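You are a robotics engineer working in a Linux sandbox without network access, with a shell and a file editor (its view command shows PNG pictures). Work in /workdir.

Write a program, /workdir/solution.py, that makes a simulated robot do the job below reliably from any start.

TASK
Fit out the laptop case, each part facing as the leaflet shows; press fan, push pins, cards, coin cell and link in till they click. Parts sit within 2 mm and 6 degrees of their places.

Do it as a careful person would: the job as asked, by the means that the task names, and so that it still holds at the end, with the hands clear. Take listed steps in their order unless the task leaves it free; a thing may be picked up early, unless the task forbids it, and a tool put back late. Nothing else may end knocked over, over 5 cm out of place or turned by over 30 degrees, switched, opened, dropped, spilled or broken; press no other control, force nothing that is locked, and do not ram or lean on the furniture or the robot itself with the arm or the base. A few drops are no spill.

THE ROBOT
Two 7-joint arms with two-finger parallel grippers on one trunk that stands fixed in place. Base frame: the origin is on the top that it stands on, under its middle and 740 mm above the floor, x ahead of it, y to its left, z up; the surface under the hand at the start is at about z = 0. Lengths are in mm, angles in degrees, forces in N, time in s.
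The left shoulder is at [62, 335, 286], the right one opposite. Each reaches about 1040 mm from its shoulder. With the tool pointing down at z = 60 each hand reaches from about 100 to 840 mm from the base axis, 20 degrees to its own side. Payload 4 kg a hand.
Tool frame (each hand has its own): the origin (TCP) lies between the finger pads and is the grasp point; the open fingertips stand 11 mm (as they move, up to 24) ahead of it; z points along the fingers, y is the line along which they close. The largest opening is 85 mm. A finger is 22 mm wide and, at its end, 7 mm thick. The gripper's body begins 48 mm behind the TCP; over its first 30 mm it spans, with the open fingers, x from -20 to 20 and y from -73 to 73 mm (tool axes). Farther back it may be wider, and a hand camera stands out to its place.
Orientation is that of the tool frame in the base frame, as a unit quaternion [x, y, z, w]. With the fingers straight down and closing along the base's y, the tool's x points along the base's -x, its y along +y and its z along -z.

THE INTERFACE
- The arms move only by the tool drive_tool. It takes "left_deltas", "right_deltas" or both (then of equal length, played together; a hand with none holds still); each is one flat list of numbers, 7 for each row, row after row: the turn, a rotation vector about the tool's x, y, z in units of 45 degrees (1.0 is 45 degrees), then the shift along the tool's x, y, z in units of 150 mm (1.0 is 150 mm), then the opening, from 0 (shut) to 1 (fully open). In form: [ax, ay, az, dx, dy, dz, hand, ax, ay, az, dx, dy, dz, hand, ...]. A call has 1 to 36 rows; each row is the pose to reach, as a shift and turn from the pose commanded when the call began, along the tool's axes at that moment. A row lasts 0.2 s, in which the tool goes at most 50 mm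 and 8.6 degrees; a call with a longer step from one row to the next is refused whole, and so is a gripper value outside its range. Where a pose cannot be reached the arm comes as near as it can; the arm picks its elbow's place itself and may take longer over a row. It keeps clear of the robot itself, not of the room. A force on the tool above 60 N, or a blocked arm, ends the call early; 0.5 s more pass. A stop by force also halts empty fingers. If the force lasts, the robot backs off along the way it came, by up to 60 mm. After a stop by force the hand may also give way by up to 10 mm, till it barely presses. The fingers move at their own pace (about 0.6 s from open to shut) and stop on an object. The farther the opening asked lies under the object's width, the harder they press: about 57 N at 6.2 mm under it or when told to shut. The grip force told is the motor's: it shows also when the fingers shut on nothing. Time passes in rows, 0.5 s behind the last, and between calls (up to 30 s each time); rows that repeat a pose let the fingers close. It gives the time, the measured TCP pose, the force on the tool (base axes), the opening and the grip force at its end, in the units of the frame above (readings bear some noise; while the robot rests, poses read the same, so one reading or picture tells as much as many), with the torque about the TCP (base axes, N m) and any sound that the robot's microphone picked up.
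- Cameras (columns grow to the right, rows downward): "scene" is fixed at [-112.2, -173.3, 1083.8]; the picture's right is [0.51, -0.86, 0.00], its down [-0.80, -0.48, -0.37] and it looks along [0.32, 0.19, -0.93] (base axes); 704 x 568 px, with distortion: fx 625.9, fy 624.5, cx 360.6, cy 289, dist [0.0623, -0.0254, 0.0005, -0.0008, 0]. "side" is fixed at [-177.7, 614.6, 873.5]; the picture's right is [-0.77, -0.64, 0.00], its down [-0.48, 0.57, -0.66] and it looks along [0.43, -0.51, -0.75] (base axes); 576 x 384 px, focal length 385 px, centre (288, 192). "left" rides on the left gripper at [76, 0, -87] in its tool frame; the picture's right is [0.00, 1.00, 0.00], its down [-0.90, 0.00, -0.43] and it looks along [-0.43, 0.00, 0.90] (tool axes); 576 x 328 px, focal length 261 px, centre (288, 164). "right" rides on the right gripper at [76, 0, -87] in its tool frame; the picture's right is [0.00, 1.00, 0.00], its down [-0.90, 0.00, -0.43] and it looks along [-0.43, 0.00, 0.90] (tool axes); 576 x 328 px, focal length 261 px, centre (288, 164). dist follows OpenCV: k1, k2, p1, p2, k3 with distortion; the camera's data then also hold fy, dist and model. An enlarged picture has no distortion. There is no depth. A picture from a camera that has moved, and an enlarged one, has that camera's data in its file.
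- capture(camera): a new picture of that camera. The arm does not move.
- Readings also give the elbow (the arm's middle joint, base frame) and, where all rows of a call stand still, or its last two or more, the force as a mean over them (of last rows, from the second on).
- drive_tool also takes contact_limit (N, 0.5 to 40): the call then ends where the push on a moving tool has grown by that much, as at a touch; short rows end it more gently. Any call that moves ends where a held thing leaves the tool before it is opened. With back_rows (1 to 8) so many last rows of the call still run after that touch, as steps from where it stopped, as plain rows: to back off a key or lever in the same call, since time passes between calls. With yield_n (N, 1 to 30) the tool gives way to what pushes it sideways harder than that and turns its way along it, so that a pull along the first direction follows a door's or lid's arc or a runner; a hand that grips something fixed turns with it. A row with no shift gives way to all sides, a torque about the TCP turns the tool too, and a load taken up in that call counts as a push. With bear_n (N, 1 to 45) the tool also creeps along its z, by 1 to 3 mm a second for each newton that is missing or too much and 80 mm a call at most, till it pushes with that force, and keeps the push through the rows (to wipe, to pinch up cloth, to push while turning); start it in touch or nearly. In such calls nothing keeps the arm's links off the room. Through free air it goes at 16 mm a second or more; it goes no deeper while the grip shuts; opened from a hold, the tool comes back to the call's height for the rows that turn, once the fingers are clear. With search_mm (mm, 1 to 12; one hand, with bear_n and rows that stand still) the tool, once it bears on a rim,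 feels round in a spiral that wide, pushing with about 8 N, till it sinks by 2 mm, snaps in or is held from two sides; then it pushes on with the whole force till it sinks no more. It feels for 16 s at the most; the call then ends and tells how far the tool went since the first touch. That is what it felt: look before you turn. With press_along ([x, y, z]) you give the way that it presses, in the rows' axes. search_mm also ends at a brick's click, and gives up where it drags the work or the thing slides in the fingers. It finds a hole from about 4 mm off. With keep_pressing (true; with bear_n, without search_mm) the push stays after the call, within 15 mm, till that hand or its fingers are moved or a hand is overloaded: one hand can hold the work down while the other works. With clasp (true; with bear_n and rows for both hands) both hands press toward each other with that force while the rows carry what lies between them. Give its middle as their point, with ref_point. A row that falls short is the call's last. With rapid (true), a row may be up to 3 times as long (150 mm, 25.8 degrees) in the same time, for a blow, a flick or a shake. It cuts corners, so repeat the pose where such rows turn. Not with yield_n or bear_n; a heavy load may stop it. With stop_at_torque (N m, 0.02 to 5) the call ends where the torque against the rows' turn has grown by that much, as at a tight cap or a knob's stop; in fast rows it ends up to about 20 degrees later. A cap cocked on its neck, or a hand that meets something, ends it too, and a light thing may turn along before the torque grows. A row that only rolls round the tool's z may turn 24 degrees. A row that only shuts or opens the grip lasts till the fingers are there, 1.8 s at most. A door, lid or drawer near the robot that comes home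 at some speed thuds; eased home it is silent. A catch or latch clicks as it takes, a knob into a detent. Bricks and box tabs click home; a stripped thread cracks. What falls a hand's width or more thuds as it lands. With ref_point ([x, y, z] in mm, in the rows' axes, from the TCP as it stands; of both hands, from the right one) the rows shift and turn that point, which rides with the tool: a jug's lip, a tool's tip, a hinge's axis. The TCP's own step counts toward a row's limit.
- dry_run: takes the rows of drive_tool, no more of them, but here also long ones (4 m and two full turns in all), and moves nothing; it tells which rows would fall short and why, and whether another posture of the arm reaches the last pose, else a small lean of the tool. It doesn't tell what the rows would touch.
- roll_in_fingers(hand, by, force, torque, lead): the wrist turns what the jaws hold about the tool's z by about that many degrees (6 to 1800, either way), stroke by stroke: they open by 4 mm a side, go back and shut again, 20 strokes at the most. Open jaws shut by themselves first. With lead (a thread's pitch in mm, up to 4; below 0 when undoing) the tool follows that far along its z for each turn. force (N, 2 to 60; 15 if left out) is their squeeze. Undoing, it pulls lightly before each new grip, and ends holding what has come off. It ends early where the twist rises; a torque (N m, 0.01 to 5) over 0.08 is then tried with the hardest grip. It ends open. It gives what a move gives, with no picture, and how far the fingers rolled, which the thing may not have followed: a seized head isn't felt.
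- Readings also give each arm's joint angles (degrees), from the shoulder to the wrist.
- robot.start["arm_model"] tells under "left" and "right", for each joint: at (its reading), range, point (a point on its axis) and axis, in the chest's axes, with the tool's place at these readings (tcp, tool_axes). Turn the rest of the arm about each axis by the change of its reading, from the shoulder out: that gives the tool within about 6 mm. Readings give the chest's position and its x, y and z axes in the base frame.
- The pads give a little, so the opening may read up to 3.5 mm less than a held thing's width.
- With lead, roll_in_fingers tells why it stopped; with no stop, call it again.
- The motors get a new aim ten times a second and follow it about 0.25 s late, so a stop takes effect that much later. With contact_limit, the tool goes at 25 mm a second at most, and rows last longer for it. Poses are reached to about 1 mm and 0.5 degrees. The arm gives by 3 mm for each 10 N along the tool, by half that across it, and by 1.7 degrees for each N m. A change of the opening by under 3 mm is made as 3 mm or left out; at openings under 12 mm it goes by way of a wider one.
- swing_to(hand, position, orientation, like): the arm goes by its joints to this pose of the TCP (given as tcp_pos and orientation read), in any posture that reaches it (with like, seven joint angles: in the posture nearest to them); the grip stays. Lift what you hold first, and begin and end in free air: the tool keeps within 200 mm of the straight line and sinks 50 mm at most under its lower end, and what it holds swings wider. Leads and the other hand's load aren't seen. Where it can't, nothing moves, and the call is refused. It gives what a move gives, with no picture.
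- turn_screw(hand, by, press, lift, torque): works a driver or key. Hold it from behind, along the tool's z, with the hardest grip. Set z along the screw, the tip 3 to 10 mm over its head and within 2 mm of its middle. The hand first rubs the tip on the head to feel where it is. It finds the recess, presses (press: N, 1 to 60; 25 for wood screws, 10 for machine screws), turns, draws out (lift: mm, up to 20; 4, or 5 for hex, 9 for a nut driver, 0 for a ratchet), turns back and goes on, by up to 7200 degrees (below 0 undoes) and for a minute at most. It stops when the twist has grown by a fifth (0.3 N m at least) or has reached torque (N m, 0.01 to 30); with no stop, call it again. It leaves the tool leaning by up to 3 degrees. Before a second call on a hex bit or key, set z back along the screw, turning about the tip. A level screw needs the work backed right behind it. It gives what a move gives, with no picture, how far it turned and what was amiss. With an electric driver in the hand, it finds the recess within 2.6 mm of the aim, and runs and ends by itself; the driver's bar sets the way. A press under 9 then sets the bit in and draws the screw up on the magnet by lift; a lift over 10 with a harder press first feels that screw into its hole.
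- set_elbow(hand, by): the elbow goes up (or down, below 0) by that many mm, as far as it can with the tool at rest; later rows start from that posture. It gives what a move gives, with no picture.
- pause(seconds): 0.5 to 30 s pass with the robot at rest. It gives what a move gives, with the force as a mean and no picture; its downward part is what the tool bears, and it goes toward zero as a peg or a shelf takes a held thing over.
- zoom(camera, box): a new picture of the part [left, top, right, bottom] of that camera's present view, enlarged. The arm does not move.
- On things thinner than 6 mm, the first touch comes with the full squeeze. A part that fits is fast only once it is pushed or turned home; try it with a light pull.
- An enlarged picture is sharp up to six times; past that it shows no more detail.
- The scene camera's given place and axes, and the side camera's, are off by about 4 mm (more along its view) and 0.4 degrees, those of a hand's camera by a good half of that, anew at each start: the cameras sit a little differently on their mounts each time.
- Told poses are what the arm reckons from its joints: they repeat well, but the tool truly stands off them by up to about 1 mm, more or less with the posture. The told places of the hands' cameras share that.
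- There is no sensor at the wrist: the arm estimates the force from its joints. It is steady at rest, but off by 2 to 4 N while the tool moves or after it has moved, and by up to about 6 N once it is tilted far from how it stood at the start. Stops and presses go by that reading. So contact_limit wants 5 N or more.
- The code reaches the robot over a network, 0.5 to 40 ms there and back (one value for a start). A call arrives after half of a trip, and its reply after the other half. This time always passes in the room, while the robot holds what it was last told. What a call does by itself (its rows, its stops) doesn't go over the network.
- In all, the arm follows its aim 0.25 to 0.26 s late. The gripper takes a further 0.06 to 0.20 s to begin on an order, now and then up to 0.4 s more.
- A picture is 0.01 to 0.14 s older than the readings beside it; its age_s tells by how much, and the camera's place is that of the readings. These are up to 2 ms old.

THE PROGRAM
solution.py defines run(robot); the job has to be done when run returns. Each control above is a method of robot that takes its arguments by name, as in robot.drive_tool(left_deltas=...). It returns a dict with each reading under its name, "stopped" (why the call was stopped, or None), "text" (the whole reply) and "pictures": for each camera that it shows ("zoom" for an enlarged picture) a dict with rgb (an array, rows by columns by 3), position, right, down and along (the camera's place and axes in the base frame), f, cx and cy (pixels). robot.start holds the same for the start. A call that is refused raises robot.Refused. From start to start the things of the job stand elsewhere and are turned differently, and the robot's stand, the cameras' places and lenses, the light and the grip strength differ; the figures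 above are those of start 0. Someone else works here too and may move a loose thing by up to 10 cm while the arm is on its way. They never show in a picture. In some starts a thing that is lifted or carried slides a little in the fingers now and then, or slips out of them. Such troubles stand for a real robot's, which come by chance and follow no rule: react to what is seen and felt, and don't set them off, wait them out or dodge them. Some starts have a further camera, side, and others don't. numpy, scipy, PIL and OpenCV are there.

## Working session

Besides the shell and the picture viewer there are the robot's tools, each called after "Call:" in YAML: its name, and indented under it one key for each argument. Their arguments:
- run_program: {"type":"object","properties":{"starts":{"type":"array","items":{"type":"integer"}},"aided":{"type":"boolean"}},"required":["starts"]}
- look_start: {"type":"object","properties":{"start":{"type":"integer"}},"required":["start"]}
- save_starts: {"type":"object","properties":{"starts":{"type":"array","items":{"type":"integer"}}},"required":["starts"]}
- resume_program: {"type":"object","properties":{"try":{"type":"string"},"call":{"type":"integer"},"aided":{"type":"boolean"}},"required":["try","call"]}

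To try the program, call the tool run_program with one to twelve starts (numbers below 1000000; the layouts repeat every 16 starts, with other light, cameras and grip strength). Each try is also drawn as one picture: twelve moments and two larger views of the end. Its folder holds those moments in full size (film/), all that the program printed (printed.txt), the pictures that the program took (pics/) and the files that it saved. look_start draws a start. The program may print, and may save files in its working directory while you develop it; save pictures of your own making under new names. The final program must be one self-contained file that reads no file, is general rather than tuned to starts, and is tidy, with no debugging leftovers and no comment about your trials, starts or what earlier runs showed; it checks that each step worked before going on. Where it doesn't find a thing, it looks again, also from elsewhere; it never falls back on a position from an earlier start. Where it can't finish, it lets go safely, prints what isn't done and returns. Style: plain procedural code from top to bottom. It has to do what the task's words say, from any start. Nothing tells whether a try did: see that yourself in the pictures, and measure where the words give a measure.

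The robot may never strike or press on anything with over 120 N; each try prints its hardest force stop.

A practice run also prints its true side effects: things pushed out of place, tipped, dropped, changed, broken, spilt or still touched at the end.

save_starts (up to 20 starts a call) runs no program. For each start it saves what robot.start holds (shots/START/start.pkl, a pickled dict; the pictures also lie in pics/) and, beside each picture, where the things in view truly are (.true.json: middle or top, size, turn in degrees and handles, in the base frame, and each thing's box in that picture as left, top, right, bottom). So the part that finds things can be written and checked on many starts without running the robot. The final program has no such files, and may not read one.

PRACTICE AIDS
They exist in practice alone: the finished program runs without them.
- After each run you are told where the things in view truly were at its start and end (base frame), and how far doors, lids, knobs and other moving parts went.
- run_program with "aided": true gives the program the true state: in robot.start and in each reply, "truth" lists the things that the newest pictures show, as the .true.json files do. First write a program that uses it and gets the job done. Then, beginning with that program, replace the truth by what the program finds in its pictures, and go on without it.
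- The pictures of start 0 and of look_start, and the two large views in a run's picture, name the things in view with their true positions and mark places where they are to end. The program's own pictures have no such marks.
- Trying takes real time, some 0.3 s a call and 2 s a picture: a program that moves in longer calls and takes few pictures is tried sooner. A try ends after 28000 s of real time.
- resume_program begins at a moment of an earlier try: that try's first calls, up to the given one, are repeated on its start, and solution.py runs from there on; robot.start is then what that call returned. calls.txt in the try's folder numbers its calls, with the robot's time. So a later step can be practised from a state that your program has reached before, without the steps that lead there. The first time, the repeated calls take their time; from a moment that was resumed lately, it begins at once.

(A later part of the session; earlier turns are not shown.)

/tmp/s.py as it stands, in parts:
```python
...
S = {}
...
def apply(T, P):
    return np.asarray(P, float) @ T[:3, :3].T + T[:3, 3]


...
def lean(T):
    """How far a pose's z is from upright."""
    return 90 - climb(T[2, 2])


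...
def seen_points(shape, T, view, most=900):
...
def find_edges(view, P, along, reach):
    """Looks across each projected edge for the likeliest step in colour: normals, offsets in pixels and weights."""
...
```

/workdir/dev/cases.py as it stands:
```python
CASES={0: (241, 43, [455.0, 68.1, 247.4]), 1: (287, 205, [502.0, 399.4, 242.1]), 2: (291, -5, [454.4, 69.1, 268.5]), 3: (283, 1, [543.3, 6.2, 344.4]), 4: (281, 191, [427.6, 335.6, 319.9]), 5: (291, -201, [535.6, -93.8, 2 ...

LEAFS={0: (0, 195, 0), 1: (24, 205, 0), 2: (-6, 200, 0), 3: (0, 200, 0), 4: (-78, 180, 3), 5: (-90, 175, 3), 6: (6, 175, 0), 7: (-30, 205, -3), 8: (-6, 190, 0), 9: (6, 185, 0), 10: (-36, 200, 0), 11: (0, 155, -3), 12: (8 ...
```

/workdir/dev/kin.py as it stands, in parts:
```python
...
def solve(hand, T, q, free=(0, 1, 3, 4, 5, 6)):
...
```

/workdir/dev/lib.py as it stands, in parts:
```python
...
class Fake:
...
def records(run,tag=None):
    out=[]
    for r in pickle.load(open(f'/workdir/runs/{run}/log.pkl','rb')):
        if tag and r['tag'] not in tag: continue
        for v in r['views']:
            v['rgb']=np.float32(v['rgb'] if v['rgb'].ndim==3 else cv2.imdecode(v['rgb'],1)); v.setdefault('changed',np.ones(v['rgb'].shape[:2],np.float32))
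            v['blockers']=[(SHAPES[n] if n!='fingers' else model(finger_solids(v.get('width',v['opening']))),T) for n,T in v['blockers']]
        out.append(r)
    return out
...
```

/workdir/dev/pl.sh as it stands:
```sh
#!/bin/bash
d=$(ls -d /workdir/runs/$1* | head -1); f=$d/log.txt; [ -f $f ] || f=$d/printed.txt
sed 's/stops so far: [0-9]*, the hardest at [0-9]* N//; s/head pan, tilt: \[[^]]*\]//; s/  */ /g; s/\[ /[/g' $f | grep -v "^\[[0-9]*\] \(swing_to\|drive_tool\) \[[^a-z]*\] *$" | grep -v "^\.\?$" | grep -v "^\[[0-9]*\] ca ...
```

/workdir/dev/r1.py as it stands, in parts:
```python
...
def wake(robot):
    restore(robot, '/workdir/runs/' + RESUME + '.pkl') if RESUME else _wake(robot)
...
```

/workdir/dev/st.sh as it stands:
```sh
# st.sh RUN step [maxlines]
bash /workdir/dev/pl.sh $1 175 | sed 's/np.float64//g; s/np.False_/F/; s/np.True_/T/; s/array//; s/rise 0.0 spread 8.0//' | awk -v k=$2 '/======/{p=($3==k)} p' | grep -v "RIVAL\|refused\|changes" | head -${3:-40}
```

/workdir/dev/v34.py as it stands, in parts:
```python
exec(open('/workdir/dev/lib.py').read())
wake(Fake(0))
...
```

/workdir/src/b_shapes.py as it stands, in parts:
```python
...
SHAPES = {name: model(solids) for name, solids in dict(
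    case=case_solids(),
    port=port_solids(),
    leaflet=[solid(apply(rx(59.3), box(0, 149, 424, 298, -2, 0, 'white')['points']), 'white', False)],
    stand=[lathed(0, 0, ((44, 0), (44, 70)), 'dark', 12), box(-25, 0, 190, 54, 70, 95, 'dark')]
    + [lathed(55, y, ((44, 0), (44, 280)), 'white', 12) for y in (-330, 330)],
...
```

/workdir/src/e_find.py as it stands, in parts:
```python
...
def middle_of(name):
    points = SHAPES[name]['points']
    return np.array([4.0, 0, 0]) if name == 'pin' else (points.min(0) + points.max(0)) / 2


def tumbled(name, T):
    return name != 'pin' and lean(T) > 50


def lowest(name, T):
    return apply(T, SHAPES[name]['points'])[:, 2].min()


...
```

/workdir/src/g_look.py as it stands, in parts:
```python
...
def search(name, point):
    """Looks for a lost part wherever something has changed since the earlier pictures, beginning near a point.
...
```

```bash
cd /workdir && for r in 042_start12 042_start202 042_start203 042_start7 042_start8 042_start9 041_start6 041_start200; do bash dev/pl.sh $r 175 | grep "locate" | awk -v r=$r '{for(i=1;i<=NF;i++) if($i=="lean") l=$(i+1); if ($4!="pin" && l>45 && $5>0.45) print r, $0}' | grep -v storage | cut -c1-150; done
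```

```text
042_start12 [261] locate 12 speaker 0.78 [261.7 433. 15.5] yaw 92 lean 179.7 moved 30 TRUE(262,433,11 yaw 92 tilt 180 z[6, 15])
042_start12 [1061] locate 91 touchpad 0.49 [198.1 35.9 17.7] yaw 91 lean 175.2 moved 29 TRUE(237,71,15 yaw -89 tilt 3 z[11, 18])
042_start12 [1177] locate 93 touchpad 0.54 [363. 73.9 26.3] yaw -90 lean 152.6 moved 19 TRUE(237,71,15 yaw -89 tilt 3 z[11, 18])
042_start12 [2474] locate 209 link 0.46 [345.7 222. 12.8] yaw -90 lean 179.4 moved 3 
042_start12 [2517] locate 212 link 0.59 [343.3 223.8 21.4] yaw -90 lean 168.2 moved 9 
042_start12 [2557] locate 214 link 0.47 [345.4 167.8 24.5] yaw -90 lean 166.9 moved 4 
042_start202 [582] locate 43 hinge 0.69 [252.4 269.8 22.7] yaw 94 lean 125.4 moved 1 TRUE(261,270,21 yaw -86 tilt 149 z[12, 30])
042_start203 [523] locate 35 hinge 0.53 [131.9 -34.2 9.4] yaw 90 lean 88.0 moved 0 TRUE(36,136,5 yaw 91 tilt 179 z[0, 9])
042_start203 [566] locate 37 hinge 0.67 [28.4 136.2 9.6] yaw 91 lean 144.3 moved 4 TRUE(36,136,5 yaw 91 tilt 179 z[0, 9])
042_start203 [613] locate 39 hinge 0.62 [30.3 135.6 12.4] yaw 86 lean 147.7 moved 2 TRUE(35,134,5 yaw 85 tilt 179 z[0, 9])
042_start203 [658] locate 41 hinge 0.68 [30.2 135.1 10.1] yaw 85 lean 171.9 moved 3 TRUE(35,135,5 yaw 85 tilt 179 z[0, 9])
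042_start203 [705] locate 43 hinge 0.67 [56.6 -142.8 6.4] yaw -91 lean 88.8 moved 3 TRUE(52,-143,10 yaw -90 tilt 90 z[0, 19])
042_start203 [750] locate 45 hinge 0.53 [55.6 -143. 3.5] yaw -90 lean 90.3 moved 1 TRUE(52,-143,10 yaw -90 tilt 90 z[0, 19])
042_start203 [934] locate 59 hinge 0.69 [199.6 50.8 22.2] yaw -103 lean 155.3 moved 1 TRUE(196,52,16 yaw -103 tilt 171 z[10, 22])
042_start203 [975] locate 61 hinge 0.61 [198.9 51.2 22.2] yaw -102 lean 176.2 moved 1 TRUE(196,52,16 yaw -103 tilt 171 z[10, 22])
042_start203 [1117] locate 69 hinge 0.7 [333.3 31. 16.1] yaw 90 lean 80.6 moved 13 TRUE(326,173,16 yaw -90 tilt 0 z[11, 20])
042_start203 [1165] locate 71 hinge 0.65 [332.2 31.5 3.8] yaw 90 lean 99.7 moved 1 TRUE(326,173,16 yaw -90 tilt 0 z[11, 20])
042_start203 [1241] locate 74 hinge 0.57 [330.5 24. 18.2] yaw 90 lean 178.7 moved 12 TRUE(326,173,16 yaw -90 tilt 0 z[11, 20])
042_start203 [1294] locate 76 hinge 0.68 [113.4 96.2 6.6] yaw 90 lean 48.6 moved 15 TRUE(108,97,8 yaw 90 tilt 38 z[-2, 17])
042_start203 [2596] locate 170 memory 0.73 [365.7 -69.8 11.1] yaw -91 lean 177.9 moved 2 TRUE(367,-70,10 yaw -91 tilt 179 z[8, 12])
042_start203 [2617] locate 172 memory 0.6 [367.2 -69.8 12.6] yaw -91 lean 175.9 moved 1 TRUE(367,-70,10 yaw -91 tilt 179 z[8, 12])
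042_start7 [1763] locate 157 memory 0.68 [279.4 -93.1 15.3] yaw 178 lean 167.3 moved 34 TRUE(344,-74,16 yaw -91 tilt 24 z[0, 31])
042_start7 [1958] locate 172 coin 0.69 [307.8 -289.1 11.6] yaw -69 lean 170.8 moved 3 TRUE(308,-288,8 yaw 83 tilt 180 z[6, 9])
042_start7 [1986] locate 174 coin 0.69 [307. -288.8 10.1] yaw -71 lean 173.1 moved 1 TRUE(308,-288,8 yaw 83 tilt 180 z[6, 9])
042_start7 [2100] locate 179 coin 0.69 [152.3 133.7 6.8] yaw -86 lean 100.7 moved 10 TRUE(127,-86,10 yaw -139 tilt 90 z[-3, 22])
042_start7 [2123] locate 181 coin 0.65 [152. 134.4 7.5] yaw -85 lean 96.7 moved 1 TRUE(127,-86,10 yaw -139 tilt 90 z[-3, 22])
042_start7 [2170] locate 185 coin 0.59 [142.7 134.7 1.5] yaw 100 lean 112.7 moved 4 TRUE(127,-86,10 yaw -139 tilt 90 z[-3, 22])
042_start7 [2197] locate 187 coin 0.76 [149.8 135.2 13.3] yaw -88 lean 89.0 moved 7 TRUE(127,-86,10 yaw -139 tilt 90 z[-3, 22])
042_start7 [2211] locate 189 coin 0.56 [147.9 135. 12.4] yaw -101 lean 80.6 moved 2 TRUE(127,-86,10 yaw -139 tilt 90 z[-3, 22])
042_start7 [2250] locate 191 coin 0.74 [149.2 134.5 22.6] yaw -81 lean 90.8 moved 2 TRUE(127,-86,10 yaw -139 tilt 90 z[-3, 22])
042_start7 [2261] locate 193 coin 0.57 [150.6 132.1 21. ] yaw -80 lean 92.1 moved 3 TRUE(127,-86,10 yaw -139 tilt 90 z[-3, 22])
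042_start7 [2290] locate 195 coin 0.56 [149.6 132.7 20.8] yaw -68 lean 102.5 moved 1 TRUE(127,-86,10 yaw -139 tilt 90 z[-3, 22])
042_start7 [2320] locate 197 coin 0.67 [149.9 140.6 20. ] yaw -64 lean 110.3 moved 8 TRUE(127,-86,10 yaw -139 tilt 90 z[-3, 22])
042_start7 [2352] locate 199 coin 0.57 [149.6 141.2 21.2] yaw -80 lean 93.1 moved 1 TRUE(127,-86,10 yaw -139 tilt 90 z[-3, 22])
042_start7 [2384] locate 201 coin 0.68 [150.4 137. 20. ] yaw -66 lean 110.1 moved 4 TRUE(127,-86,10 yaw -139 tilt 90 z[-3, 22])
042_start7 [2403] locate 203 coin 0.56 [150.6 136. 21.5] yaw -79 lean 93.1 moved 1 TRUE(127,-86,10 yaw -139 tilt 90 z[-3, 22])
042_start7 [2429] locate 205 coin 0.69 [149.8 138.3 18.6] yaw -86 lean 87.8 moved 2 TRUE(127,-86,10 yaw -139 tilt 90 z[-3, 22])
042_start7 [2440] locate 207 coin 0.56 [147.2 136.3 16.2] yaw -122 lean 83.4 moved 5 TRUE(127,-86,10 yaw -139 tilt 90 z[-3, 22])
042_start7 [2469] locate 209 coin 0.67 [146.4 139.8 12.9] yaw -82 lean 88.9 moved 4 TRUE(127,-86,10 yaw -139 tilt 90 z[-3, 22])
042_start7 [2493] locate 211 coin 0.56 [148.2 139.5 19.9] yaw -76 lean 102.1 moved 3 TRUE(127,-86,10 yaw -139 tilt 90 z[-3, 22])
042_start7 [2519] locate 213 coin 0.66 [148.3 136.4 20.4] yaw -78 lean 99.6 moved 3 TRUE(127,-86,10 yaw -139 tilt 90 z[-3, 22])
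042_start7 [2545] locate 215 coin 0.54 [155.2 124. 25.3] yaw -80 lean 84.6 moved 14 TRUE(127,-86,10 yaw -139 tilt 90 z[-3, 22])
042_start7 [2574] locate 217 coin 0.68 [150.9 126.9 8.7] yaw -84 lean 91.1 moved 4 TRUE(127,-86,10 yaw -139 tilt 90 z[-3, 22])
042_start7 [2588] locate 219 coin 0.52 [150.7 126.9 11. ] yaw -103 lean 123.1 moved 0 TRUE(127,-86,10 yaw -139 tilt 90 z[-3, 22])
042_start7 [2614] locate 221 coin 0.59 [149.5 126.6 4.4] yaw 125 lean 63.5 moved 2 TRUE(127,-86,10 yaw -139 tilt 90 z[-3, 22])
042_start7 [3028] locate 254 radio 0.54 [327. 185.6 25.5] yaw -90 lean 178.5 moved 5 TRUE(322,-97,2 yaw -92 tilt 0 z[0, 4])
042_start8 [506] locate 36 hinge 0.69 [330.1 26.4 10.2] yaw -92 lean 176.2 moved 4 TRUE(326,26,5 yaw -92 tilt 179 z[0, 9])
042_start8 [528] locate 38 hinge 0.62 [330.8 27.5 10.9] yaw -92 lean 176.8 moved 1 TRUE(326,26,5 yaw -92 tilt 179 z[0, 9])
042_start8 [607] locate 40 hinge 0.61 [74. -95.4 9.2] yaw 115 lean 146.0 moved 50 TRUE(78,-94,5 yaw -65 tilt 179 z[0, 9])
042_start8 [650] locate 42 hinge 0.55 [82.3 -91.9 10.6] yaw -65 lean 174.7 moved 9 TRUE(78,-94,5 yaw -65 tilt 179 z[0, 9])
042_start8 [689] locate 44 hinge 0.66 [82.2 -91.8 11.1] yaw -65 lean 178.2 moved 1 TRUE(78,-94,5 yaw -65 tilt 179 z[0, 9])
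042_start8 [763] locate 46 hinge 0.67 [474. -474.3 1.1] yaw 152 lean 112.3 moved 42 TRUE(475,-473,5 yaw -29 tilt 179 z[0, 9])
042_start8 [798] locate 48 hinge 0.68 [477.5 -469.2 10.2] yaw -29 lean 159.1 moved 6 TRUE(475,-473,5 yaw -29 tilt 179 z[0, 9])
042_start8 [858] locate 50 hinge 0.7 [479.1 -470.1 8.8] yaw -29 lean 174.1 moved 2 TRUE(478,-474,5 yaw -29 tilt 179 z[0, 9])
042_start8 [878] locate 52 hinge 0.6 [480.2 -470.6 10.2] yaw -29 lean 179.2 moved 1 TRUE(478,-474,5 yaw -29 tilt 179 z[0, 9])
042_start8 [963] locate 56 hinge 0.64 [508.8 -513.7 11.5] yaw 151 lean 170.8 moved 5 TRUE(509,-514,5 yaw -29 tilt 179 z[0, 9])
042_start8 [1086] locate 60 hinge 0.63 [103. -125.5 6.5] yaw -134 lean 76.7 moved 8 TRUE(103,-124,10 yaw -135 tilt 90 z[0, 19])
042_start8 [1138] locate 62 hinge 0.68 [106.7 -126.9 7.2] yaw -135 lean 99.3 moved 4 TRUE(103,-124,10 yaw -135 tilt 90 z[0, 19])
042_start8 [1405] locate 78 port 0.47 [285.7 -419.8 7.3] yaw -111 lean 178.7 moved 22 TRUE(308,-377,14 yaw -90 tilt 30 z[0, 28])
042_start8 [1686] locate 94 touchpad 0.63 [300.5 -371.8 17. ] yaw -88 lean 158.7 moved 4 TRUE(300,-373,17 yaw -89 tilt 21 z[0, 33])
042_start8 [1758] locate 96 touchpad 0.79 [89.1 -175.8 3.6] yaw 45 lean 177.6 moved 4 
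042_start8 [1804] locate 98 touchpad 0.74 [89. -176.3 3.6] yaw -135 lean 179.7 moved 1 
042_start8 [1994] locate 112 fan 0.52 [379.2 -69.1 -6.6] yaw -90 lean 112.2 moved 22 TRUE(314,-12,10 yaw -89 tilt 12 z[0, 19])
042_start8 [3291] locate 224 radio 0.49 [325.9 -113.8 5.5] yaw -92 lean 69.0 moved 5 TRUE(298,-379,7 yaw -90 tilt 32 z[0, 15])
042_start9 [604] locate 49 hinge 0.59 [365.1 400.6 11.2] yaw -78 lean 178.6 moved 1 TRUE(360,400,5 yaw -77 tilt 179 z[0, 9])
042_start9 [2989] locate 255 link 0.53 [348.2 308.5 22.1] yaw -90 lean 152.1 moved 20 TRUE(285,83,23 yaw -82 tilt 3 z[19, 27])
041_start6 [276] locate 12 speaker 0.7 [64.2 124.8 9.6] yaw -44 lean 179.1 moved 2 
041_start6 [344] locate 15 speaker 0.7 [63.6 -97.5 9.7] yaw -26 lean 179.3 moved 1 TRUE(64,-98,5 yaw 154 tilt 180 z[0, 9])
041_start6 [460] locate 20 speaker 0.73 [83.6 -140.1 9.3] yaw -91 lean 179.3 moved 0 TRUE(85,-140,5 yaw 89 tilt 180 z[0, 9])
041_start6 [726] locate 43 hinge 0.67 [88.6 145.7 10.4] yaw -145 lean 172.7 moved 2 TRUE(85,150,5 yaw -144 tilt 179 z[0, 9])
041_start6 [763] locate 45 hinge 0.46 [86.3 145.4 9.3] yaw -144 lean 170.5 moved 2 TRUE(85,150,5 yaw -144 tilt 179 z[0, 9])
041_start6 [838] locate 48 hinge 0.63 [88.6 145.5 9.3] yaw -144 lean 173.5 moved 3 TRUE(85,150,5 yaw -144 tilt 179 z[0, 9])
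041_start6 [944] locate 55 hinge 0.54 [329.2 341.9 27.5] yaw 176 lean 49.9 moved 1 TRUE(377,222,16 yaw -90 tilt 0 z[11, 20])
041_start6 [983] locate 57 hinge 0.64 [321.7 369.6 24.9] yaw -4 lean 168.3 moved 29 TRUE(377,222,16 yaw -90 tilt 0 z[11, 20])
041_start6 [1437] locate 83 touchpad 0.73 [87.7 -118.6 3.6] yaw -44 lean 178.7 moved 1 TRUE(89,-119,2 yaw -44 tilt 180 z[0, 3])
041_start6 [1445] locate 85 touchpad 0.82 [88.3 -118.8 3.7] yaw -44 lean 179.8 moved 1 TRUE(89,-119,2 yaw -44 tilt 180 z[0, 3])
041_start6 [1766] locate 101 touchpad 0.46 [276.1 89.2 11.9] yaw 90 lean 174.5 moved 5 TRUE(92,122,7 yaw 40 tilt 15 z[0, 13])
041_start6 [1800] locate 103 touchpad 0.58 [338.4 30.4 5.4] yaw -180 lean 167.3 moved 6 TRUE(92,122,7 yaw 40 tilt 15 z[0, 13])
041_start6 [1878] locate 109 touchpad 0.5 [220.9 -38.5 9.9] yaw -3 lean 151.8 moved 2 TRUE(92,122,7 yaw 40 tilt 15 z[0, 13])
041_start6 [1922] locate 112 touchpad 0.53 [225.1 240.1 14.5] yaw 0 lean 168.0 moved 22 TRUE(92,122,7 yaw 40 tilt 15 z[0, 13])
041_start6 [2283] locate 140 fan 0.73 [589.8 389.5 9.7] yaw -90 lean 179.6 moved 3 TRUE(590,389,5 yaw -90 tilt 180 z[0, 9])
041_start6 [2864] locate 188 memory 0.67 [113. -142.9 4.7] yaw 135 lean 179.3 moved 1 TRUE(114,-143,2 yaw 135 tilt 180 z[0, 4])
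041_start6 [3281] locate 219 link 0.84 [609.6 -190.2 6.7] yaw -135 lean 179.3 moved 2 
041_start6 [3305] locate 221 link 0.78 [611.4 -190.6 5.8] yaw -135 lean 179.4 moved 2 
041_start6 [3538] locate 237 radio 0.78 [584.5 -236. 3.5] yaw -90 lean 179.7 moved 1 TRUE(586,-235,2 yaw -90 tilt 180 z[0, 4])
041_start6 [3547] locate 239 radio 0.72 [585.2 -234.5 4.6] yaw -90 lean 179.5 moved 2 TRUE(586,-235,2 yaw -90 tilt 180 z[0, 4])
041_start6 [3598] locate 241 radio 0.6 [600.1 -307.5 16.7] yaw 89 lean 88.5 moved 10 TRUE(603,-308,11 yaw 0 tilt 90 z[0, 22])
041_start6 [3630] locate 243 radio 0.68 [601.7 -308.4 10.6] yaw -168 lean 89.3 moved 2 TRUE(603,-308,11 yaw 0 tilt 90 z[0, 22])
041_start6 [3672] locate 245 radio 0.51 [599.3 -308.4 10.5] yaw -133 lean 89.8 moved 2 TRUE(603,-308,11 yaw 0 tilt 90 z[0, 22])
041_start200 [295] locate 20 speaker 0.64 [67.7 -133.4 10.4] yaw -90 lean 179.9 moved 1 
041_start200 [383] locate 23 speaker 0.71 [62.7 -440. 9.7] yaw -110 lean 179.1 moved 3 TRUE(63,-440,5 yaw 70 tilt 180 z[0, 9])
041_start200 [601] locate 38 hinge 0.54 [98.1 -82.4 10.3] yaw 14 lean 177.7 moved 5 TRUE(97,-87,5 yaw 14 tilt 179 z[0, 9])
041_start200 [1082] locate 69 hinge 0.7 [377.3 -224.1 19.6] yaw 90 lean 108.9 moved 13 TRUE(377,-78,16 yaw -90 tilt 0 z[11, 20])
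041_start200 [1128] locate 71 hinge 0.65 [377.7 -222.9 19.4] yaw 90 lean 132.4 moved 1 TRUE(377,-78,16 yaw -90 tilt 0 z[11, 20])
041_start200 [1161] locate 73 hinge 0.65 [376.3 -210.5 12.6] yaw 90 lean 127.3 moved 13 TRUE(377,-78,16 yaw -90 tilt 0 z[11, 20])
041_start200 [1628] locate 109 touchpad 0.84 [564.3 -519.7 3.8] yaw -135 lean 179.9 moved 1 TRUE(564,-520,2 yaw 46 tilt 180 z[0, 3])
041_start200 [1812] locate 123 fan 0.8 [91.8 -109.5 9.1] yaw -180 lean 179.9 moved 3 TRUE(91,-109,5 yaw -180 tilt 180 z[0, 9])
041_start200 [1830] locate 125 fan 0.8 [92. -108.9 9.9] yaw -180 lean 179.6 moved 1 TRUE(91,-109,5 yaw -180 tilt 180 z[0, 9])
041_start200 [2393] locate 180 memory 0.68 [63. -132.8 4.4] yaw 135 lean 179.0 moved 2 TRUE(61,-132,2 yaw 135 tilt 180 z[0, 4])
041_start200 [2802] locate 217 link 0.8 [538.5 -495.7 5.9] yaw -136 lean 178.6 moved 0 
041_start200 [2814] locate 219 link 0.71 [540.8 -493.8 5.7] yaw -136 lean 179.1 moved 3 
041_start200 [3041] locate 235 radio 0.76 [539.4 -495.6 3.3] yaw -5 lean 179.6 moved 2 TRUE(539,-497,2 yaw -5 tilt 180 z[0, 4])
```

```bash
cd /workdir && cat dev/sh.py; python3 dev/sh.py 042_start7 179,187,197,209 4 && cp /tmp/a.png /tmp/b1.png && python3 dev/sh.py 042_start203 35,37,69,74 4 && cp /tmp/a.png /tmp/b2.png && python3 dev/sh.py 041_start200 38,69,71,73 4 && cp /tmp/a.png /tmp/b3.png && python3 dev/sh.py 042_start12 91,93,212,214 4 && python3 -c "
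import cv2,numpy as np
cv2.imwrite('/tmp/a.png',cv2.resize(np.vstack([cv2.imread(f'/tmp/{n}.png') for n in ('b1','b2','b3','a')]),None,fx=.8,fy=.8,interpolation=cv2.INTER_AREA))"
```

```text
import sys,glob,cv2; sys.path.insert(0,'/workdir/dev')
from util import sheet
ims=[cv2.imread(glob.glob(f'/workdir/runs/{sys.argv[1]}*/o{int(n):03d}_*.png')[0]) for n in sys.argv[2].split(',')]
cv2.imwrite('/tmp/a.png',sheet(ims,int(sys.argv[3]) if len(sys.argv)>3 else 2))
```

View /tmp/a.png

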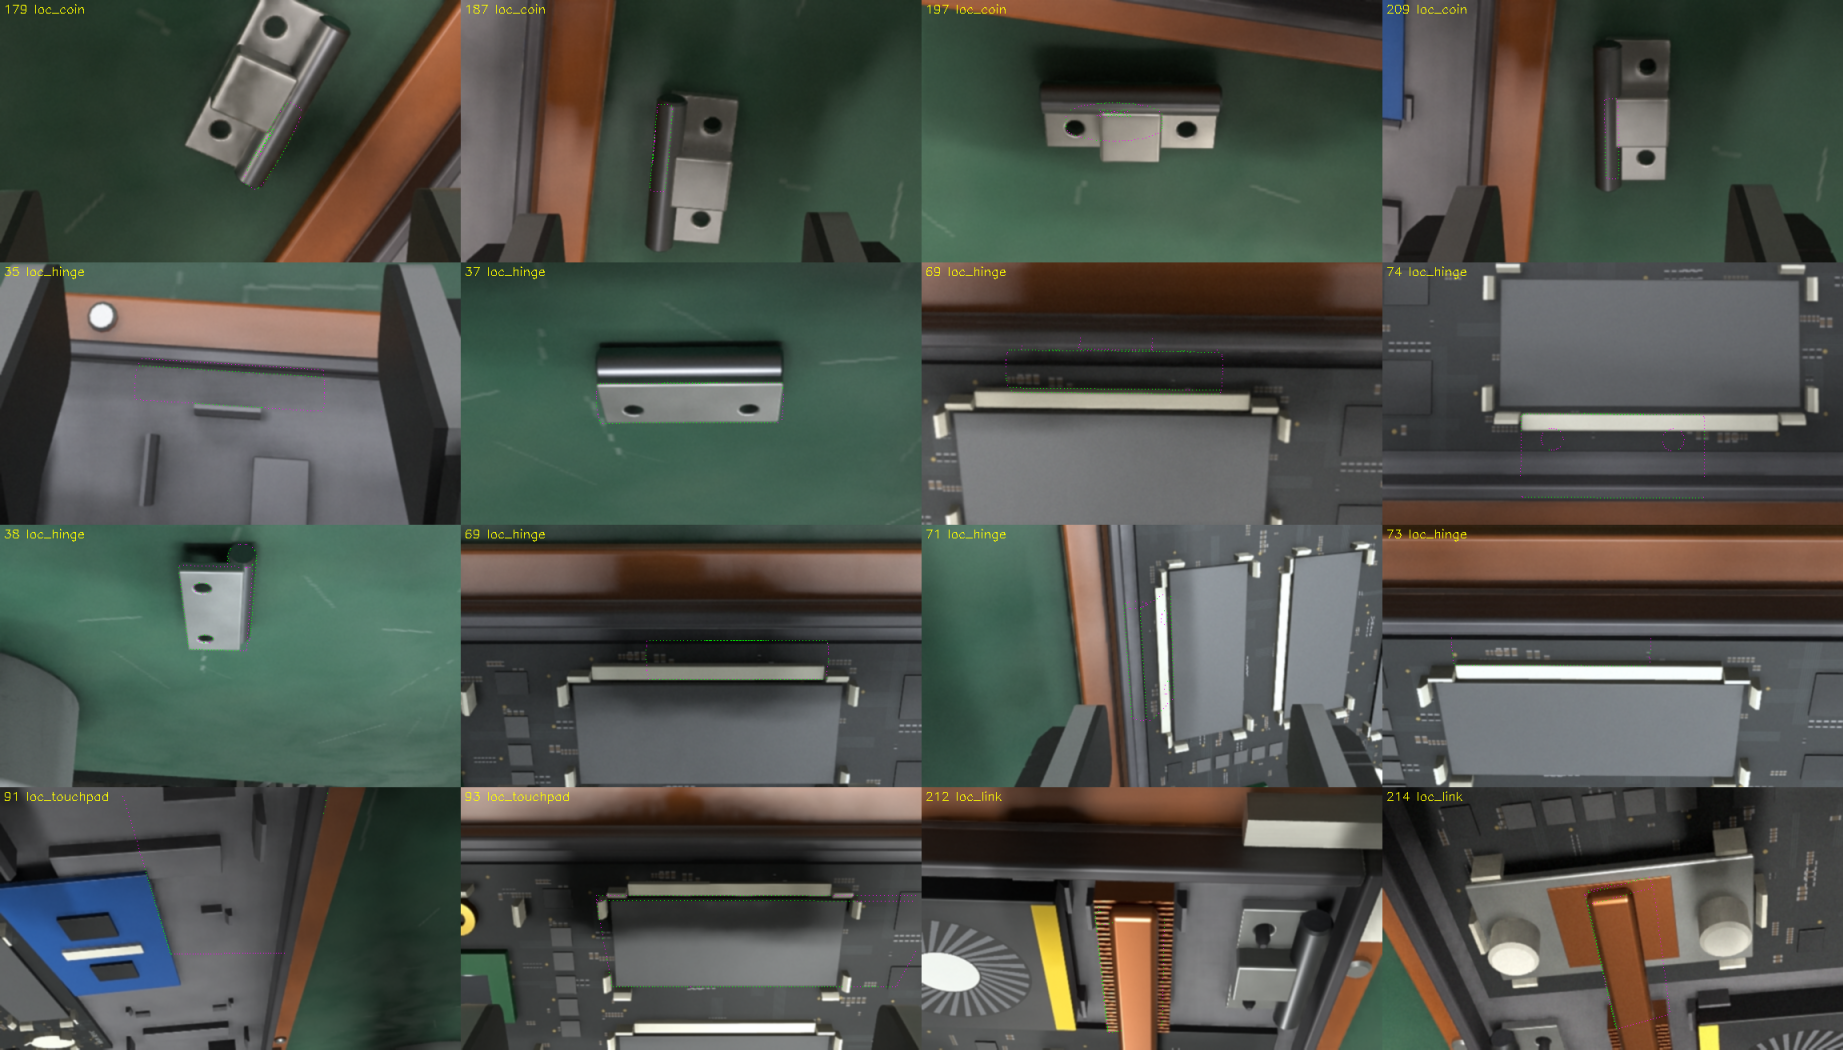

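```bash
cd /workdir && bash dev/st.sh 042_start12 5 48; echo; bash dev/st.sh 042_start9 12 44
```

```text
[717] ====== 5 touchpad
[751] locate 60 touchpad 0.91 [402.7 -185.4 12.8] yaw -86 lean 0.4 moved 3 TRUE(401,-183,15 yaw -86 tilt 0 z[13, 16])
[751] PLAN right tilt 0 cost 0.86 (0, 0)  
[754] lower short -0.08 lat [0.05 0.11] F [-0.2, 0.3, 0.7] False
[757] picked 40.0 15.5
[764] DROP at [34. -43. 46.]
[764] failed: practice drop
[780] seek touchpad 0.99(236,71,12) 0.68(276,68,11) 0.67(197,77,20)
[793] locate 63 touchpad 0.84 [236.4 70.9 14.5] yaw -90 lean 0.9 moved 0 TRUE(237,71,16 yaw -90 tilt 1 z[14, 18])
[820] locate 65 touchpad 0.88 [238.4 69.1 14.2] yaw -90 lean 0.9 moved 3 TRUE(237,71,16 yaw -90 tilt 1 z[14, 18])
[820] PLAN right tilt 0 cost 7.97 (0, -2) rise 0.6 spread 3.5 
[827] lower short 1.6 lat [0.13 -0.05] F [-0.5, 0.4, 4.6] False
[830] pick failed grip 40 (37.5, 37.6, 0.4, [1.8, -1.0, 5.1])
[830] failed: the grip did not take
[851] locate 67 touchpad 0.9 [236.9 71.2 14. ] yaw -90 lean 0.7 moved 3 TRUE(237,71,16 yaw -90 tilt 1 z[14, 18])
[866] locate 69 touchpad 0.86 [236.7 71.2 14.2] yaw -90 lean 1.2 moved 0 TRUE(237,71,16 yaw -90 tilt 1 z[14, 18])
[882] locate 71 touchpad 0.85 [236.8 71. 14.7] yaw -90 lean 1.3 moved 0 TRUE(237,71,16 yaw -90 tilt 1 z[14, 18])
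[899] locate 73 touchpad 0.74 [237.5 70.8 13.8] yaw 90 lean 0.9 moved 39 TRUE(237,71,16 yaw -90 tilt 1 z[14, 18])
[911] locate 75 touchpad 0.93 [237.1 71.3 13.6] yaw -90 lean 0.8 moved 1 TRUE(237,71,16 yaw -90 tilt 1 z[14, 18])
[922] locate 77 touchpad 0.78 [237.4 70.7 14.2] yaw -90 lean 1.1 moved 1 TRUE(237,71,16 yaw -90 tilt 1 z[14, 18])
[934] locate 79 touchpad 0.95 [236.8 71. 14.1] yaw -90 lean 1.3 moved 1 TRUE(237,71,16 yaw -90 tilt 1 z[14, 18])
[934] PLAN left tilt 0 cost 15.24 (8, 0, F)  ('stage', ([62., -142.]), 0)
[942] lower short 0.45 lat [0.4 0.03] F [0.5, 0.0, 0.6] False
[944] pick failed grip 23.88 (19.4, 19.2, 0.0, [0.4, 0.0, 2.9])
[944] failed: the grip did not take
[954] locate 81 touchpad 0.93 [236.7 71.3 13.8] yaw -91 lean 0.8 moved 0 TRUE(237,71,16 yaw -90 tilt 1 z[14, 18])
[954] PLAN left tilt 0 cost 21.01 (13, -2, F) rise 2.4 spread 3.5 ('stage', ([62., -142.]), 0)
[962] lower short 1.32 lat [0.14 0.26] F [-1.8, 0.9, 5.0] False
[966] pick failed grip 39.88 (35.4, 35.2, 0.8, [0.4, 0.2, 5.9])
[966] failed: the grip did not take
[976] locate 83 touchpad 0.86 [234.9 71.3 13.5] yaw -91 lean 3.6 moved 2 TRUE(235,71,15 yaw -91 tilt 3 z[11, 18])
[976] PLAN left tilt 4 cost 1.57 (0, 0) rise 0.6 spread 8.0 
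[981] lower short 0.06 lat [0.24 -0.37] F [1.6, 1.4, 2.2] False
[984] pick failed grip 40 (37.5, 37.2, 0.1, [1.0, 0.5, 2.2])
[984] failed: the grip did not take
[1001] locate 85 touchpad 0.94 [236.2 70.9 13. ] yaw -90 lean 2.8 moved 1 TRUE(237,71,15 yaw -90 tilt 3 z[11, 18])
[1001] PLAN left tilt 0 cost 15.49 (13, 0, F) rise 3.0 spread 8.0 ('stage', ([62., -142.]), 0)
[1008] lower short 0.46 lat [0.29 0.12] F [-0.7, 0.4, 4.1] False
[1012] pick failed grip 39.88 (35.4, 35.6, 1.3, [-0.2, 2.1, 9.1])
[1012] failed: the grip did not take
[1030] locate 87 touchpad 0.82 [237.1 71.2 13.4] yaw -89 lean 3.2 moved 1 TRUE(237,71,15 yaw -89 tilt 3 z[11, 18])
[1044] locate 89 touchpad 0.88 [236.5 71.1 13. ] yaw -89 lean 3.0 moved 1 TRUE(237,71,15 yaw -89 tilt 3 z[11, 18])
[1061] locate 91 touchpad 0.49 [198.1 35.9 17.7] yaw 91 lean 175.2 moved 29 TRUE(237,71,15 yaw -89 tilt 3 z[11, 18])
[1155] seek touchpad
[1155] seek touchpad 0.47(237,71,10) 0.63(363,93,11) 0.59(230,-33,24) 0.55(195,220,23)
[1177] locate 93 touchpad 0.54 [363. 73.9 26.3] yaw -90 lean 152.6 moved 19 TRUE(237,71,15 yaw -89 tilt 3 z[11, 18])
[1177] failed impossible
[1177] two_views FAILED there is no second view

[2027] ====== 12 coin
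[2052] locate 174 coin 0.89 [278.9 -212.1 14.3] yaw -80 lean 2.4 moved 0 TRUE(278,-212,15 yaw -79 tilt 0 z[13, 16])
[2052] PLAN right tilt 0 cost 1.19 (0, 0)  
[2056] lower short 0.06 lat [0.46 -0.2 ] F [0.2, 0.8, 1.4] False
[2058] picked 19.9 16.3
[2066] DROP at [11. -5. 37.]
[2066] failed: practice drop
[2084] seek coin 0.96(281,215,16) 0.55(297,225,20) 0.42(293,201,21) 0.41(364,342,22)
[2096] locate 177 coin 0.91 [280.4 214.1 17.7] yaw -81 lean 1.3 moved 1 TRUE(280,215,17 yaw -81 tilt 0 z[16, 19])
[2096] PLAN right tilt 0 cost 2.34 (0, 0) rise 2.1 spread 8.0 
[2100] lower short 1.99 lat [0.17 -0. ] F [-0.3, -1.2, 3.1] False
[2103] pick failed grip 19.8 (17.3, 17.2, 0.1, [1.5, 0.6, 3.2])
[2103] failed: the grip did not take
[2115] locate 179 coin 0.96 [278.8 214.6 17.7] yaw -80 lean 1.3 moved 2 TRUE(278,215,17 yaw -81 tilt 0 z[16, 19])
[2115] PLAN right tilt 8 cost 2.14 (1, 0)  
[2118] lower short 0.14 lat [-0.02 -0.27] F [-0.6, 1.5, 1.1] False
[2122] pick failed grip 19.8 (17.3, 14.8, 0.8, [0.7, 0.5, 5.4])
[2122] failed: the grip did not take
[2134] locate 181 coin 0.98 [279.2 215. 16.6] yaw -85 lean 0.7 moved 1 TRUE(278,216,17 yaw -85 tilt 0 z[16, 19])
[2157] locate 183 coin 0.89 [278.7 215.7 17.2] yaw -86 lean 2.0 moved 1 TRUE(278,216,17 yaw -85 tilt 0 z[16, 19])
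[2157] PLAN right tilt 0 cost 5.53 (0, 0) rise 0.9 spread 8.0 
[2164] lower short 5.32 lat [0.25 0.34] F [0.8, 1.5, 4.7] True
[2164] pick failed grip 19.8 (17.3, 14.8, 0.8, [0.7, 0.5, 5.4])
[2164] failed: the fingers met something
[2174] locate 185 coin 0.87 [278.5 215.5 17.3] yaw -85 lean 0.9 moved 0 TRUE(278,216,17 yaw -85 tilt 0 z[16, 19])
[2174] PLAN right tilt 0 cost 12.4 (7, 0, F) rise 0.3 spread 8.0 ('stage', ([109., 150.]), 0)
[2184] lower short 3.04 lat [0.44 0.64] F [-0.7, 1.2, 6.1] False
[2187] pick failed grip 19.73 (15.2, 14.8, 0.0, [0.7, 0.1, 4.2])
[2187] failed: the grip did not take
[2211] locate 187 coin 0.96 [279. 214.9 17.6] yaw -85 lean 1.3 moved 1 TRUE(278,216,17 yaw -85 tilt 0 z[16, 19])
[2211] PLAN right tilt 8 cost 14.13 (2, 0) rise 1.5 spread 8.0 ('stage', ([109., 150.]), 0)
[2219] lower short 0.92 lat [-0.02 -0.12] F [-1.8, -0.2, 3.0] False
[2222] pick failed grip 19.8 (17.3, 18.0, 0.3, [-1.2, 1.1, 3.2])
[2222] failed: the grip did not take
[2235] locate 189 coin 0.9 [278.9 216.8 17.5] yaw -87 lean 1.6 moved 2 TRUE(278,217,17 yaw -87 tilt 0 z[16, 19])
[2235] PLAN right tilt 0 cost 15.34 (3, 0) rise 2.1 spread 8.0 ('stage', ([109., 150.]), 0)
[2241] lower short 1.66 lat [0.2 0.06] F [-0.4, 2.6, 2.3] False
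[2245] pick failed grip 19.8 (17.3, 17.2, 1.5, [-2.7, 1.7, 3.8])
[2245] failed: the grip did not take
[2255] locate 191 coin 0.94 [277.9 217.9 17.1] yaw -87 lean 1.9 moved 2 TRUE(277,219,17 yaw -87 tilt 0 z[16, 19])
[2270] locate 193 coin 0.8 [277.6 217.9 17.9] yaw 3 lean 3.2 moved 0 TRUE(277,219,17 yaw -87 tilt 0 z[16, 19])
[2270] PLAN right tilt 0 cost 17.74 (1, 0) rise 2.1 spread 8.0 ('stage', ([109., 150.]), 0)
[2275] lower short 2.87 lat [0.27 0.38] F [-1.5, -0.4, 3.7] False
[2278] pick failed grip 19.8 (17.3, 17.2, 0.4, [-0.9, 1.2, 4.4])
```

```bash
cd /workdir && cat > dev/v36.py <<'E'
exec(open('/workdir/dev/lib.py').read())
import re,subprocess
wake(Fake(0))
def weakest(name,T,views):
    out=[]
    for view in views:
        view=dict(view,blockers=view['blockers'][:1])
        points,along=seen_points(SHAPES[name],T,view)
        if len(points)<12: out.append(0); continue
        P=apply(T,points); scale=view['f']/norm(P.mean(0)-view['T'][:3,3])
        normal,offset,weight=find_edges(view,P,along@T[:3,:3].T,1.0)
        good=np.minimum(weight/0.5,1)*(np.abs(offset)<max(1,0.3*scale))
        out.append(np.linalg.eigvals(np.linalg.solve(normal.T@normal+1e-3*np.eye(2),normal.T@(normal*good[:,None]))).real.min())
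    return np.array(out)
rows=[]
for run in sys.argv[1:]:
  txt=subprocess.run(['bash','dev/pl.sh',run,'175'],capture_output=True,text=True).stdout
  for r in records(run,['locate']):
    name=r['name']; S['white']=r['white']; s,T=r['r']
    if s<0.5 or not tumbled(name,T): continue
    m=re.search(rf'locate {r["n"]} .*TRUE\((-?\d+),(-?\d+),(-?\d+) yaw (-?\d+) tilt (\d+)',txt)
    mid=apply(T,middle_of(name))
    kind='?' if not m else 'FALSE' if norm(mid[:2]-[float(m[1]),float(m[2])])>10 else 'true' if abs(lean(T)-float(m[5]))<12 else 'askew'
    w=weakest(name,T,r['views']); rows.append((kind,w.mean(),f'{run[2:]} {r["n"]} {name} {s:.2f} lean {lean(T):.0f} low {lowest(name,T):.1f} {w}'))
for k,w,t in sorted(rows): print(k,f'{w:.2f}',t.replace('_start','_'))
E
python3 dev/v36.py $(ls runs | grep -E '^0(41|42)') | grep -v "^FALSE.*\(coin\|storage\)"
```

```text
? 0.58 1_200 219 link 0.71 lean 179 low -0.2 [0.27 0.88]
? 0.61 2_12 212 link 0.59 lean 168 low 14.7 [0.5  0.72]
? 0.68 1_200 20 speaker 0.64 lean 180 low 1.3 [0.67 0.69]
? 0.74 1_6 12 speaker 0.70 lean 179 low 0.3 [0.71 0.77]
? 0.79 2_8 98 touchpad 0.74 lean 180 low 0.1 [1.   0.58]
? 0.81 1_6 221 link 0.78 lean 179 low 0.0 [0.69 0.93]
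? 0.82 1_200 217 link 0.80 lean 179 low 0.0 [0.99 0.65]
? 0.92 2_8 96 touchpad 0.79 lean 178 low -0.3 [0.95 0.88]
? 0.94 1_6 219 link 0.84 lean 179 low 1.0 [0.98 0.9 ]
FALSE 0.08 2_203 71 hinge 0.65 lean 100 low -2.7 [0.13 0.03]
FALSE 0.10 2_203 69 hinge 0.70 lean 81 low 11.1 [0.06 0.14]
FALSE 0.14 2_8 112 fan 0.52 lean 112 low -34.1 [0.26 0.01]
FALSE 0.19 2_203 74 hinge 0.57 lean 179 low 9.8 [0.21 0.18]
FALSE 0.20 2_9 255 link 0.53 lean 152 low 14.0 [0.19 0.22]
FALSE 0.20 1_200 73 hinge 0.65 lean 127 low 3.5 [0.09 0.31]
FALSE 0.21 1_200 71 hinge 0.65 lean 132 low 10.0 [0.21 0.2 ]
FALSE 0.26 1_6 57 hinge 0.64 lean 168 low 14.4 [0.43 0.09]
FALSE 0.26 2_203 35 hinge 0.53 lean 88 low 4.2 [0.41 0.11]
FALSE 0.29 1_200 69 hinge 0.70 lean 109 low 12.0 [0.17 0.4 ]
FALSE 0.30 2_7 157 memory 0.68 lean 167 low 5.3 [0.24 0.37]
FALSE 0.32 1_6 112 touchpad 0.53 lean 168 low 8.1 [0.23 0.4 ]
FALSE 0.38 1_6 103 touchpad 0.58 lean 167 low -0.6 [0.29 0.47]
FALSE 0.40 2_12 93 touchpad 0.54 lean 153 low 15.6 [0.35 0.44]
FALSE 0.49 1_6 109 touchpad 0.50 lean 152 low -13.1 [0.7  0.27]
FALSE 0.66 2_7 254 radio 0.54 lean 179 low 21.1 [0.59 0.73]
askew 0.32 2_203 39 hinge 0.62 lean 148 low 2.7 [0.5  0.15]
askew 0.48 2_203 37 hinge 0.67 lean 144 low -0.1 [0.58 0.38]
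askew 0.53 2_8 46 hinge 0.67 lean 112 low -7.0 [0.73 0.32]
askew 0.57 2_202 43 hinge 0.69 lean 125 low 13.7 [0.59 0.56]
askew 0.58 2_8 48 hinge 0.68 lean 159 low -2.2 [0.52 0.64]
askew 0.60 2_8 60 hinge 0.63 lean 77 low 0.9 [0.47 0.74]
askew 0.76 2_8 40 hinge 0.61 lean 146 low -0.9 [0.88 0.63]
askew 0.76 2_8 94 touchpad 0.63 lean 159 low 0.2 [0.55 0.97]
askew 0.78 2_203 59 hinge 0.69 lean 155 low 9.7 [0.88 0.68]
true 0.33 1_6 241 radio 0.60 lean 89 low -0.3 [0.27 0.39]
true 0.49 1_200 38 hinge 0.54 lean 178 low 1.9 [0.4  0.58]
true 0.52 2_8 38 hinge 0.62 lean 177 low 2.3 [0.53 0.52]
true 0.55 2_8 56 hinge 0.64 lean 171 low 1.4 [0.52 0.59]
true 0.58 2_203 61 hinge 0.61 lean 176 low 12.9 [0.47 0.69]
true 0.60 2_8 52 hinge 0.60 lean 179 low 1.6 [0.62 0.58]
true 0.61 1_6 245 radio 0.51 lean 90 low -0.6 [0.58 0.65]
true 0.63 2_8 42 hinge 0.55 lean 175 low 1.2 [0.56 0.71]
true 0.64 2_9 49 hinge 0.59 lean 179 low 2.5 [0.61 0.67]
true 0.66 2_203 172 memory 0.60 lean 176 low 7.6 [0.73 0.59]
true 0.66 1_6 43 hinge 0.67 lean 173 low 1.4 [0.72 0.61]
true 0.70 1_6 188 memory 0.67 lean 179 low 0.4 [0.66 0.74]
true 0.72 1_6 48 hinge 0.63 lean 174 low 0.6 [0.83 0.6 ]
true 0.72 2_7 172 coin 0.69 lean 171 low 6.9 [0.75 0.69]
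true 0.73 1_6 140 fan 0.73 lean 180 low 0.5 [0.77 0.69]
true 0.74 2_8 50 hinge 0.70 lean 174 low -0.7 [0.78 0.7 ]
true 0.74 1_200 180 memory 0.68 lean 179 low -0.3 [0.67 0.81]
true 0.74 2_8 44 hinge 0.66 lean 178 low 1.9 [0.77 0.71]
true 0.75 2_8 36 hinge 0.69 lean 176 low 1.7 [0.87 0.63]
true 0.76 2_7 174 coin 0.69 lean 173 low 5.8 [0.86 0.66]
true 0.76 1_6 243 radio 0.68 lean 89 low -0.5 [0.82 0.71]
true 0.77 2_203 45 hinge 0.53 lean 90 low -2.0 [0.94 0.6 ]
true 0.79 1_6 83 touchpad 0.73 lean 179 low -0.1 [0.85 0.73]
true 0.80 1_6 15 speaker 0.70 lean 179 low 0.4 [0.72 0.89]
true 0.81 1_200 235 radio 0.76 lean 180 low -0.9 [0.65 0.98]
true 0.82 1_6 239 radio 0.72 lean 179 low 0.4 [0.86 0.79]
true 0.82 1_6 20 speaker 0.73 lean 179 low 0.1 [0.88 0.77]
true 0.83 2_203 170 memory 0.73 lean 178 low 6.2 [0.72 0.93]
true 0.84 2_12 12 speaker 0.78 lean 180 low 6.3 [0.7  0.98]
true 0.85 2_8 62 hinge 0.68 lean 99 low 0.8 [0.81 0.88]
true 0.85 1_6 237 radio 0.78 lean 180 low -0.7 [1.  0.7]
true 0.85 2_203 41 hinge 0.68 lean 172 low 1.3 [0.86 0.84]
true 0.86 1_200 23 speaker 0.71 lean 179 low 0.5 [0.85 0.88]
true 0.89 2_203 43 hinge 0.67 lean 89 low 0.5 [1.   0.79]
true 0.90 2_202 203 storage 0.81 lean 180 low 6.3 [1.  0.8]
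true 0.90 1_200 125 fan 0.80 lean 180 low 0.6 [0.84 0.96]
true 0.91 1_200 123 fan 0.80 lean 180 low -0.0 [0.87 0.95]
true 0.93 1_6 85 touchpad 0.82 lean 180 low 0.2 [1.   0.86]
true 0.98 1_200 109 touchpad 0.84 lean 180 low 0.4 [1.   0.95]
```

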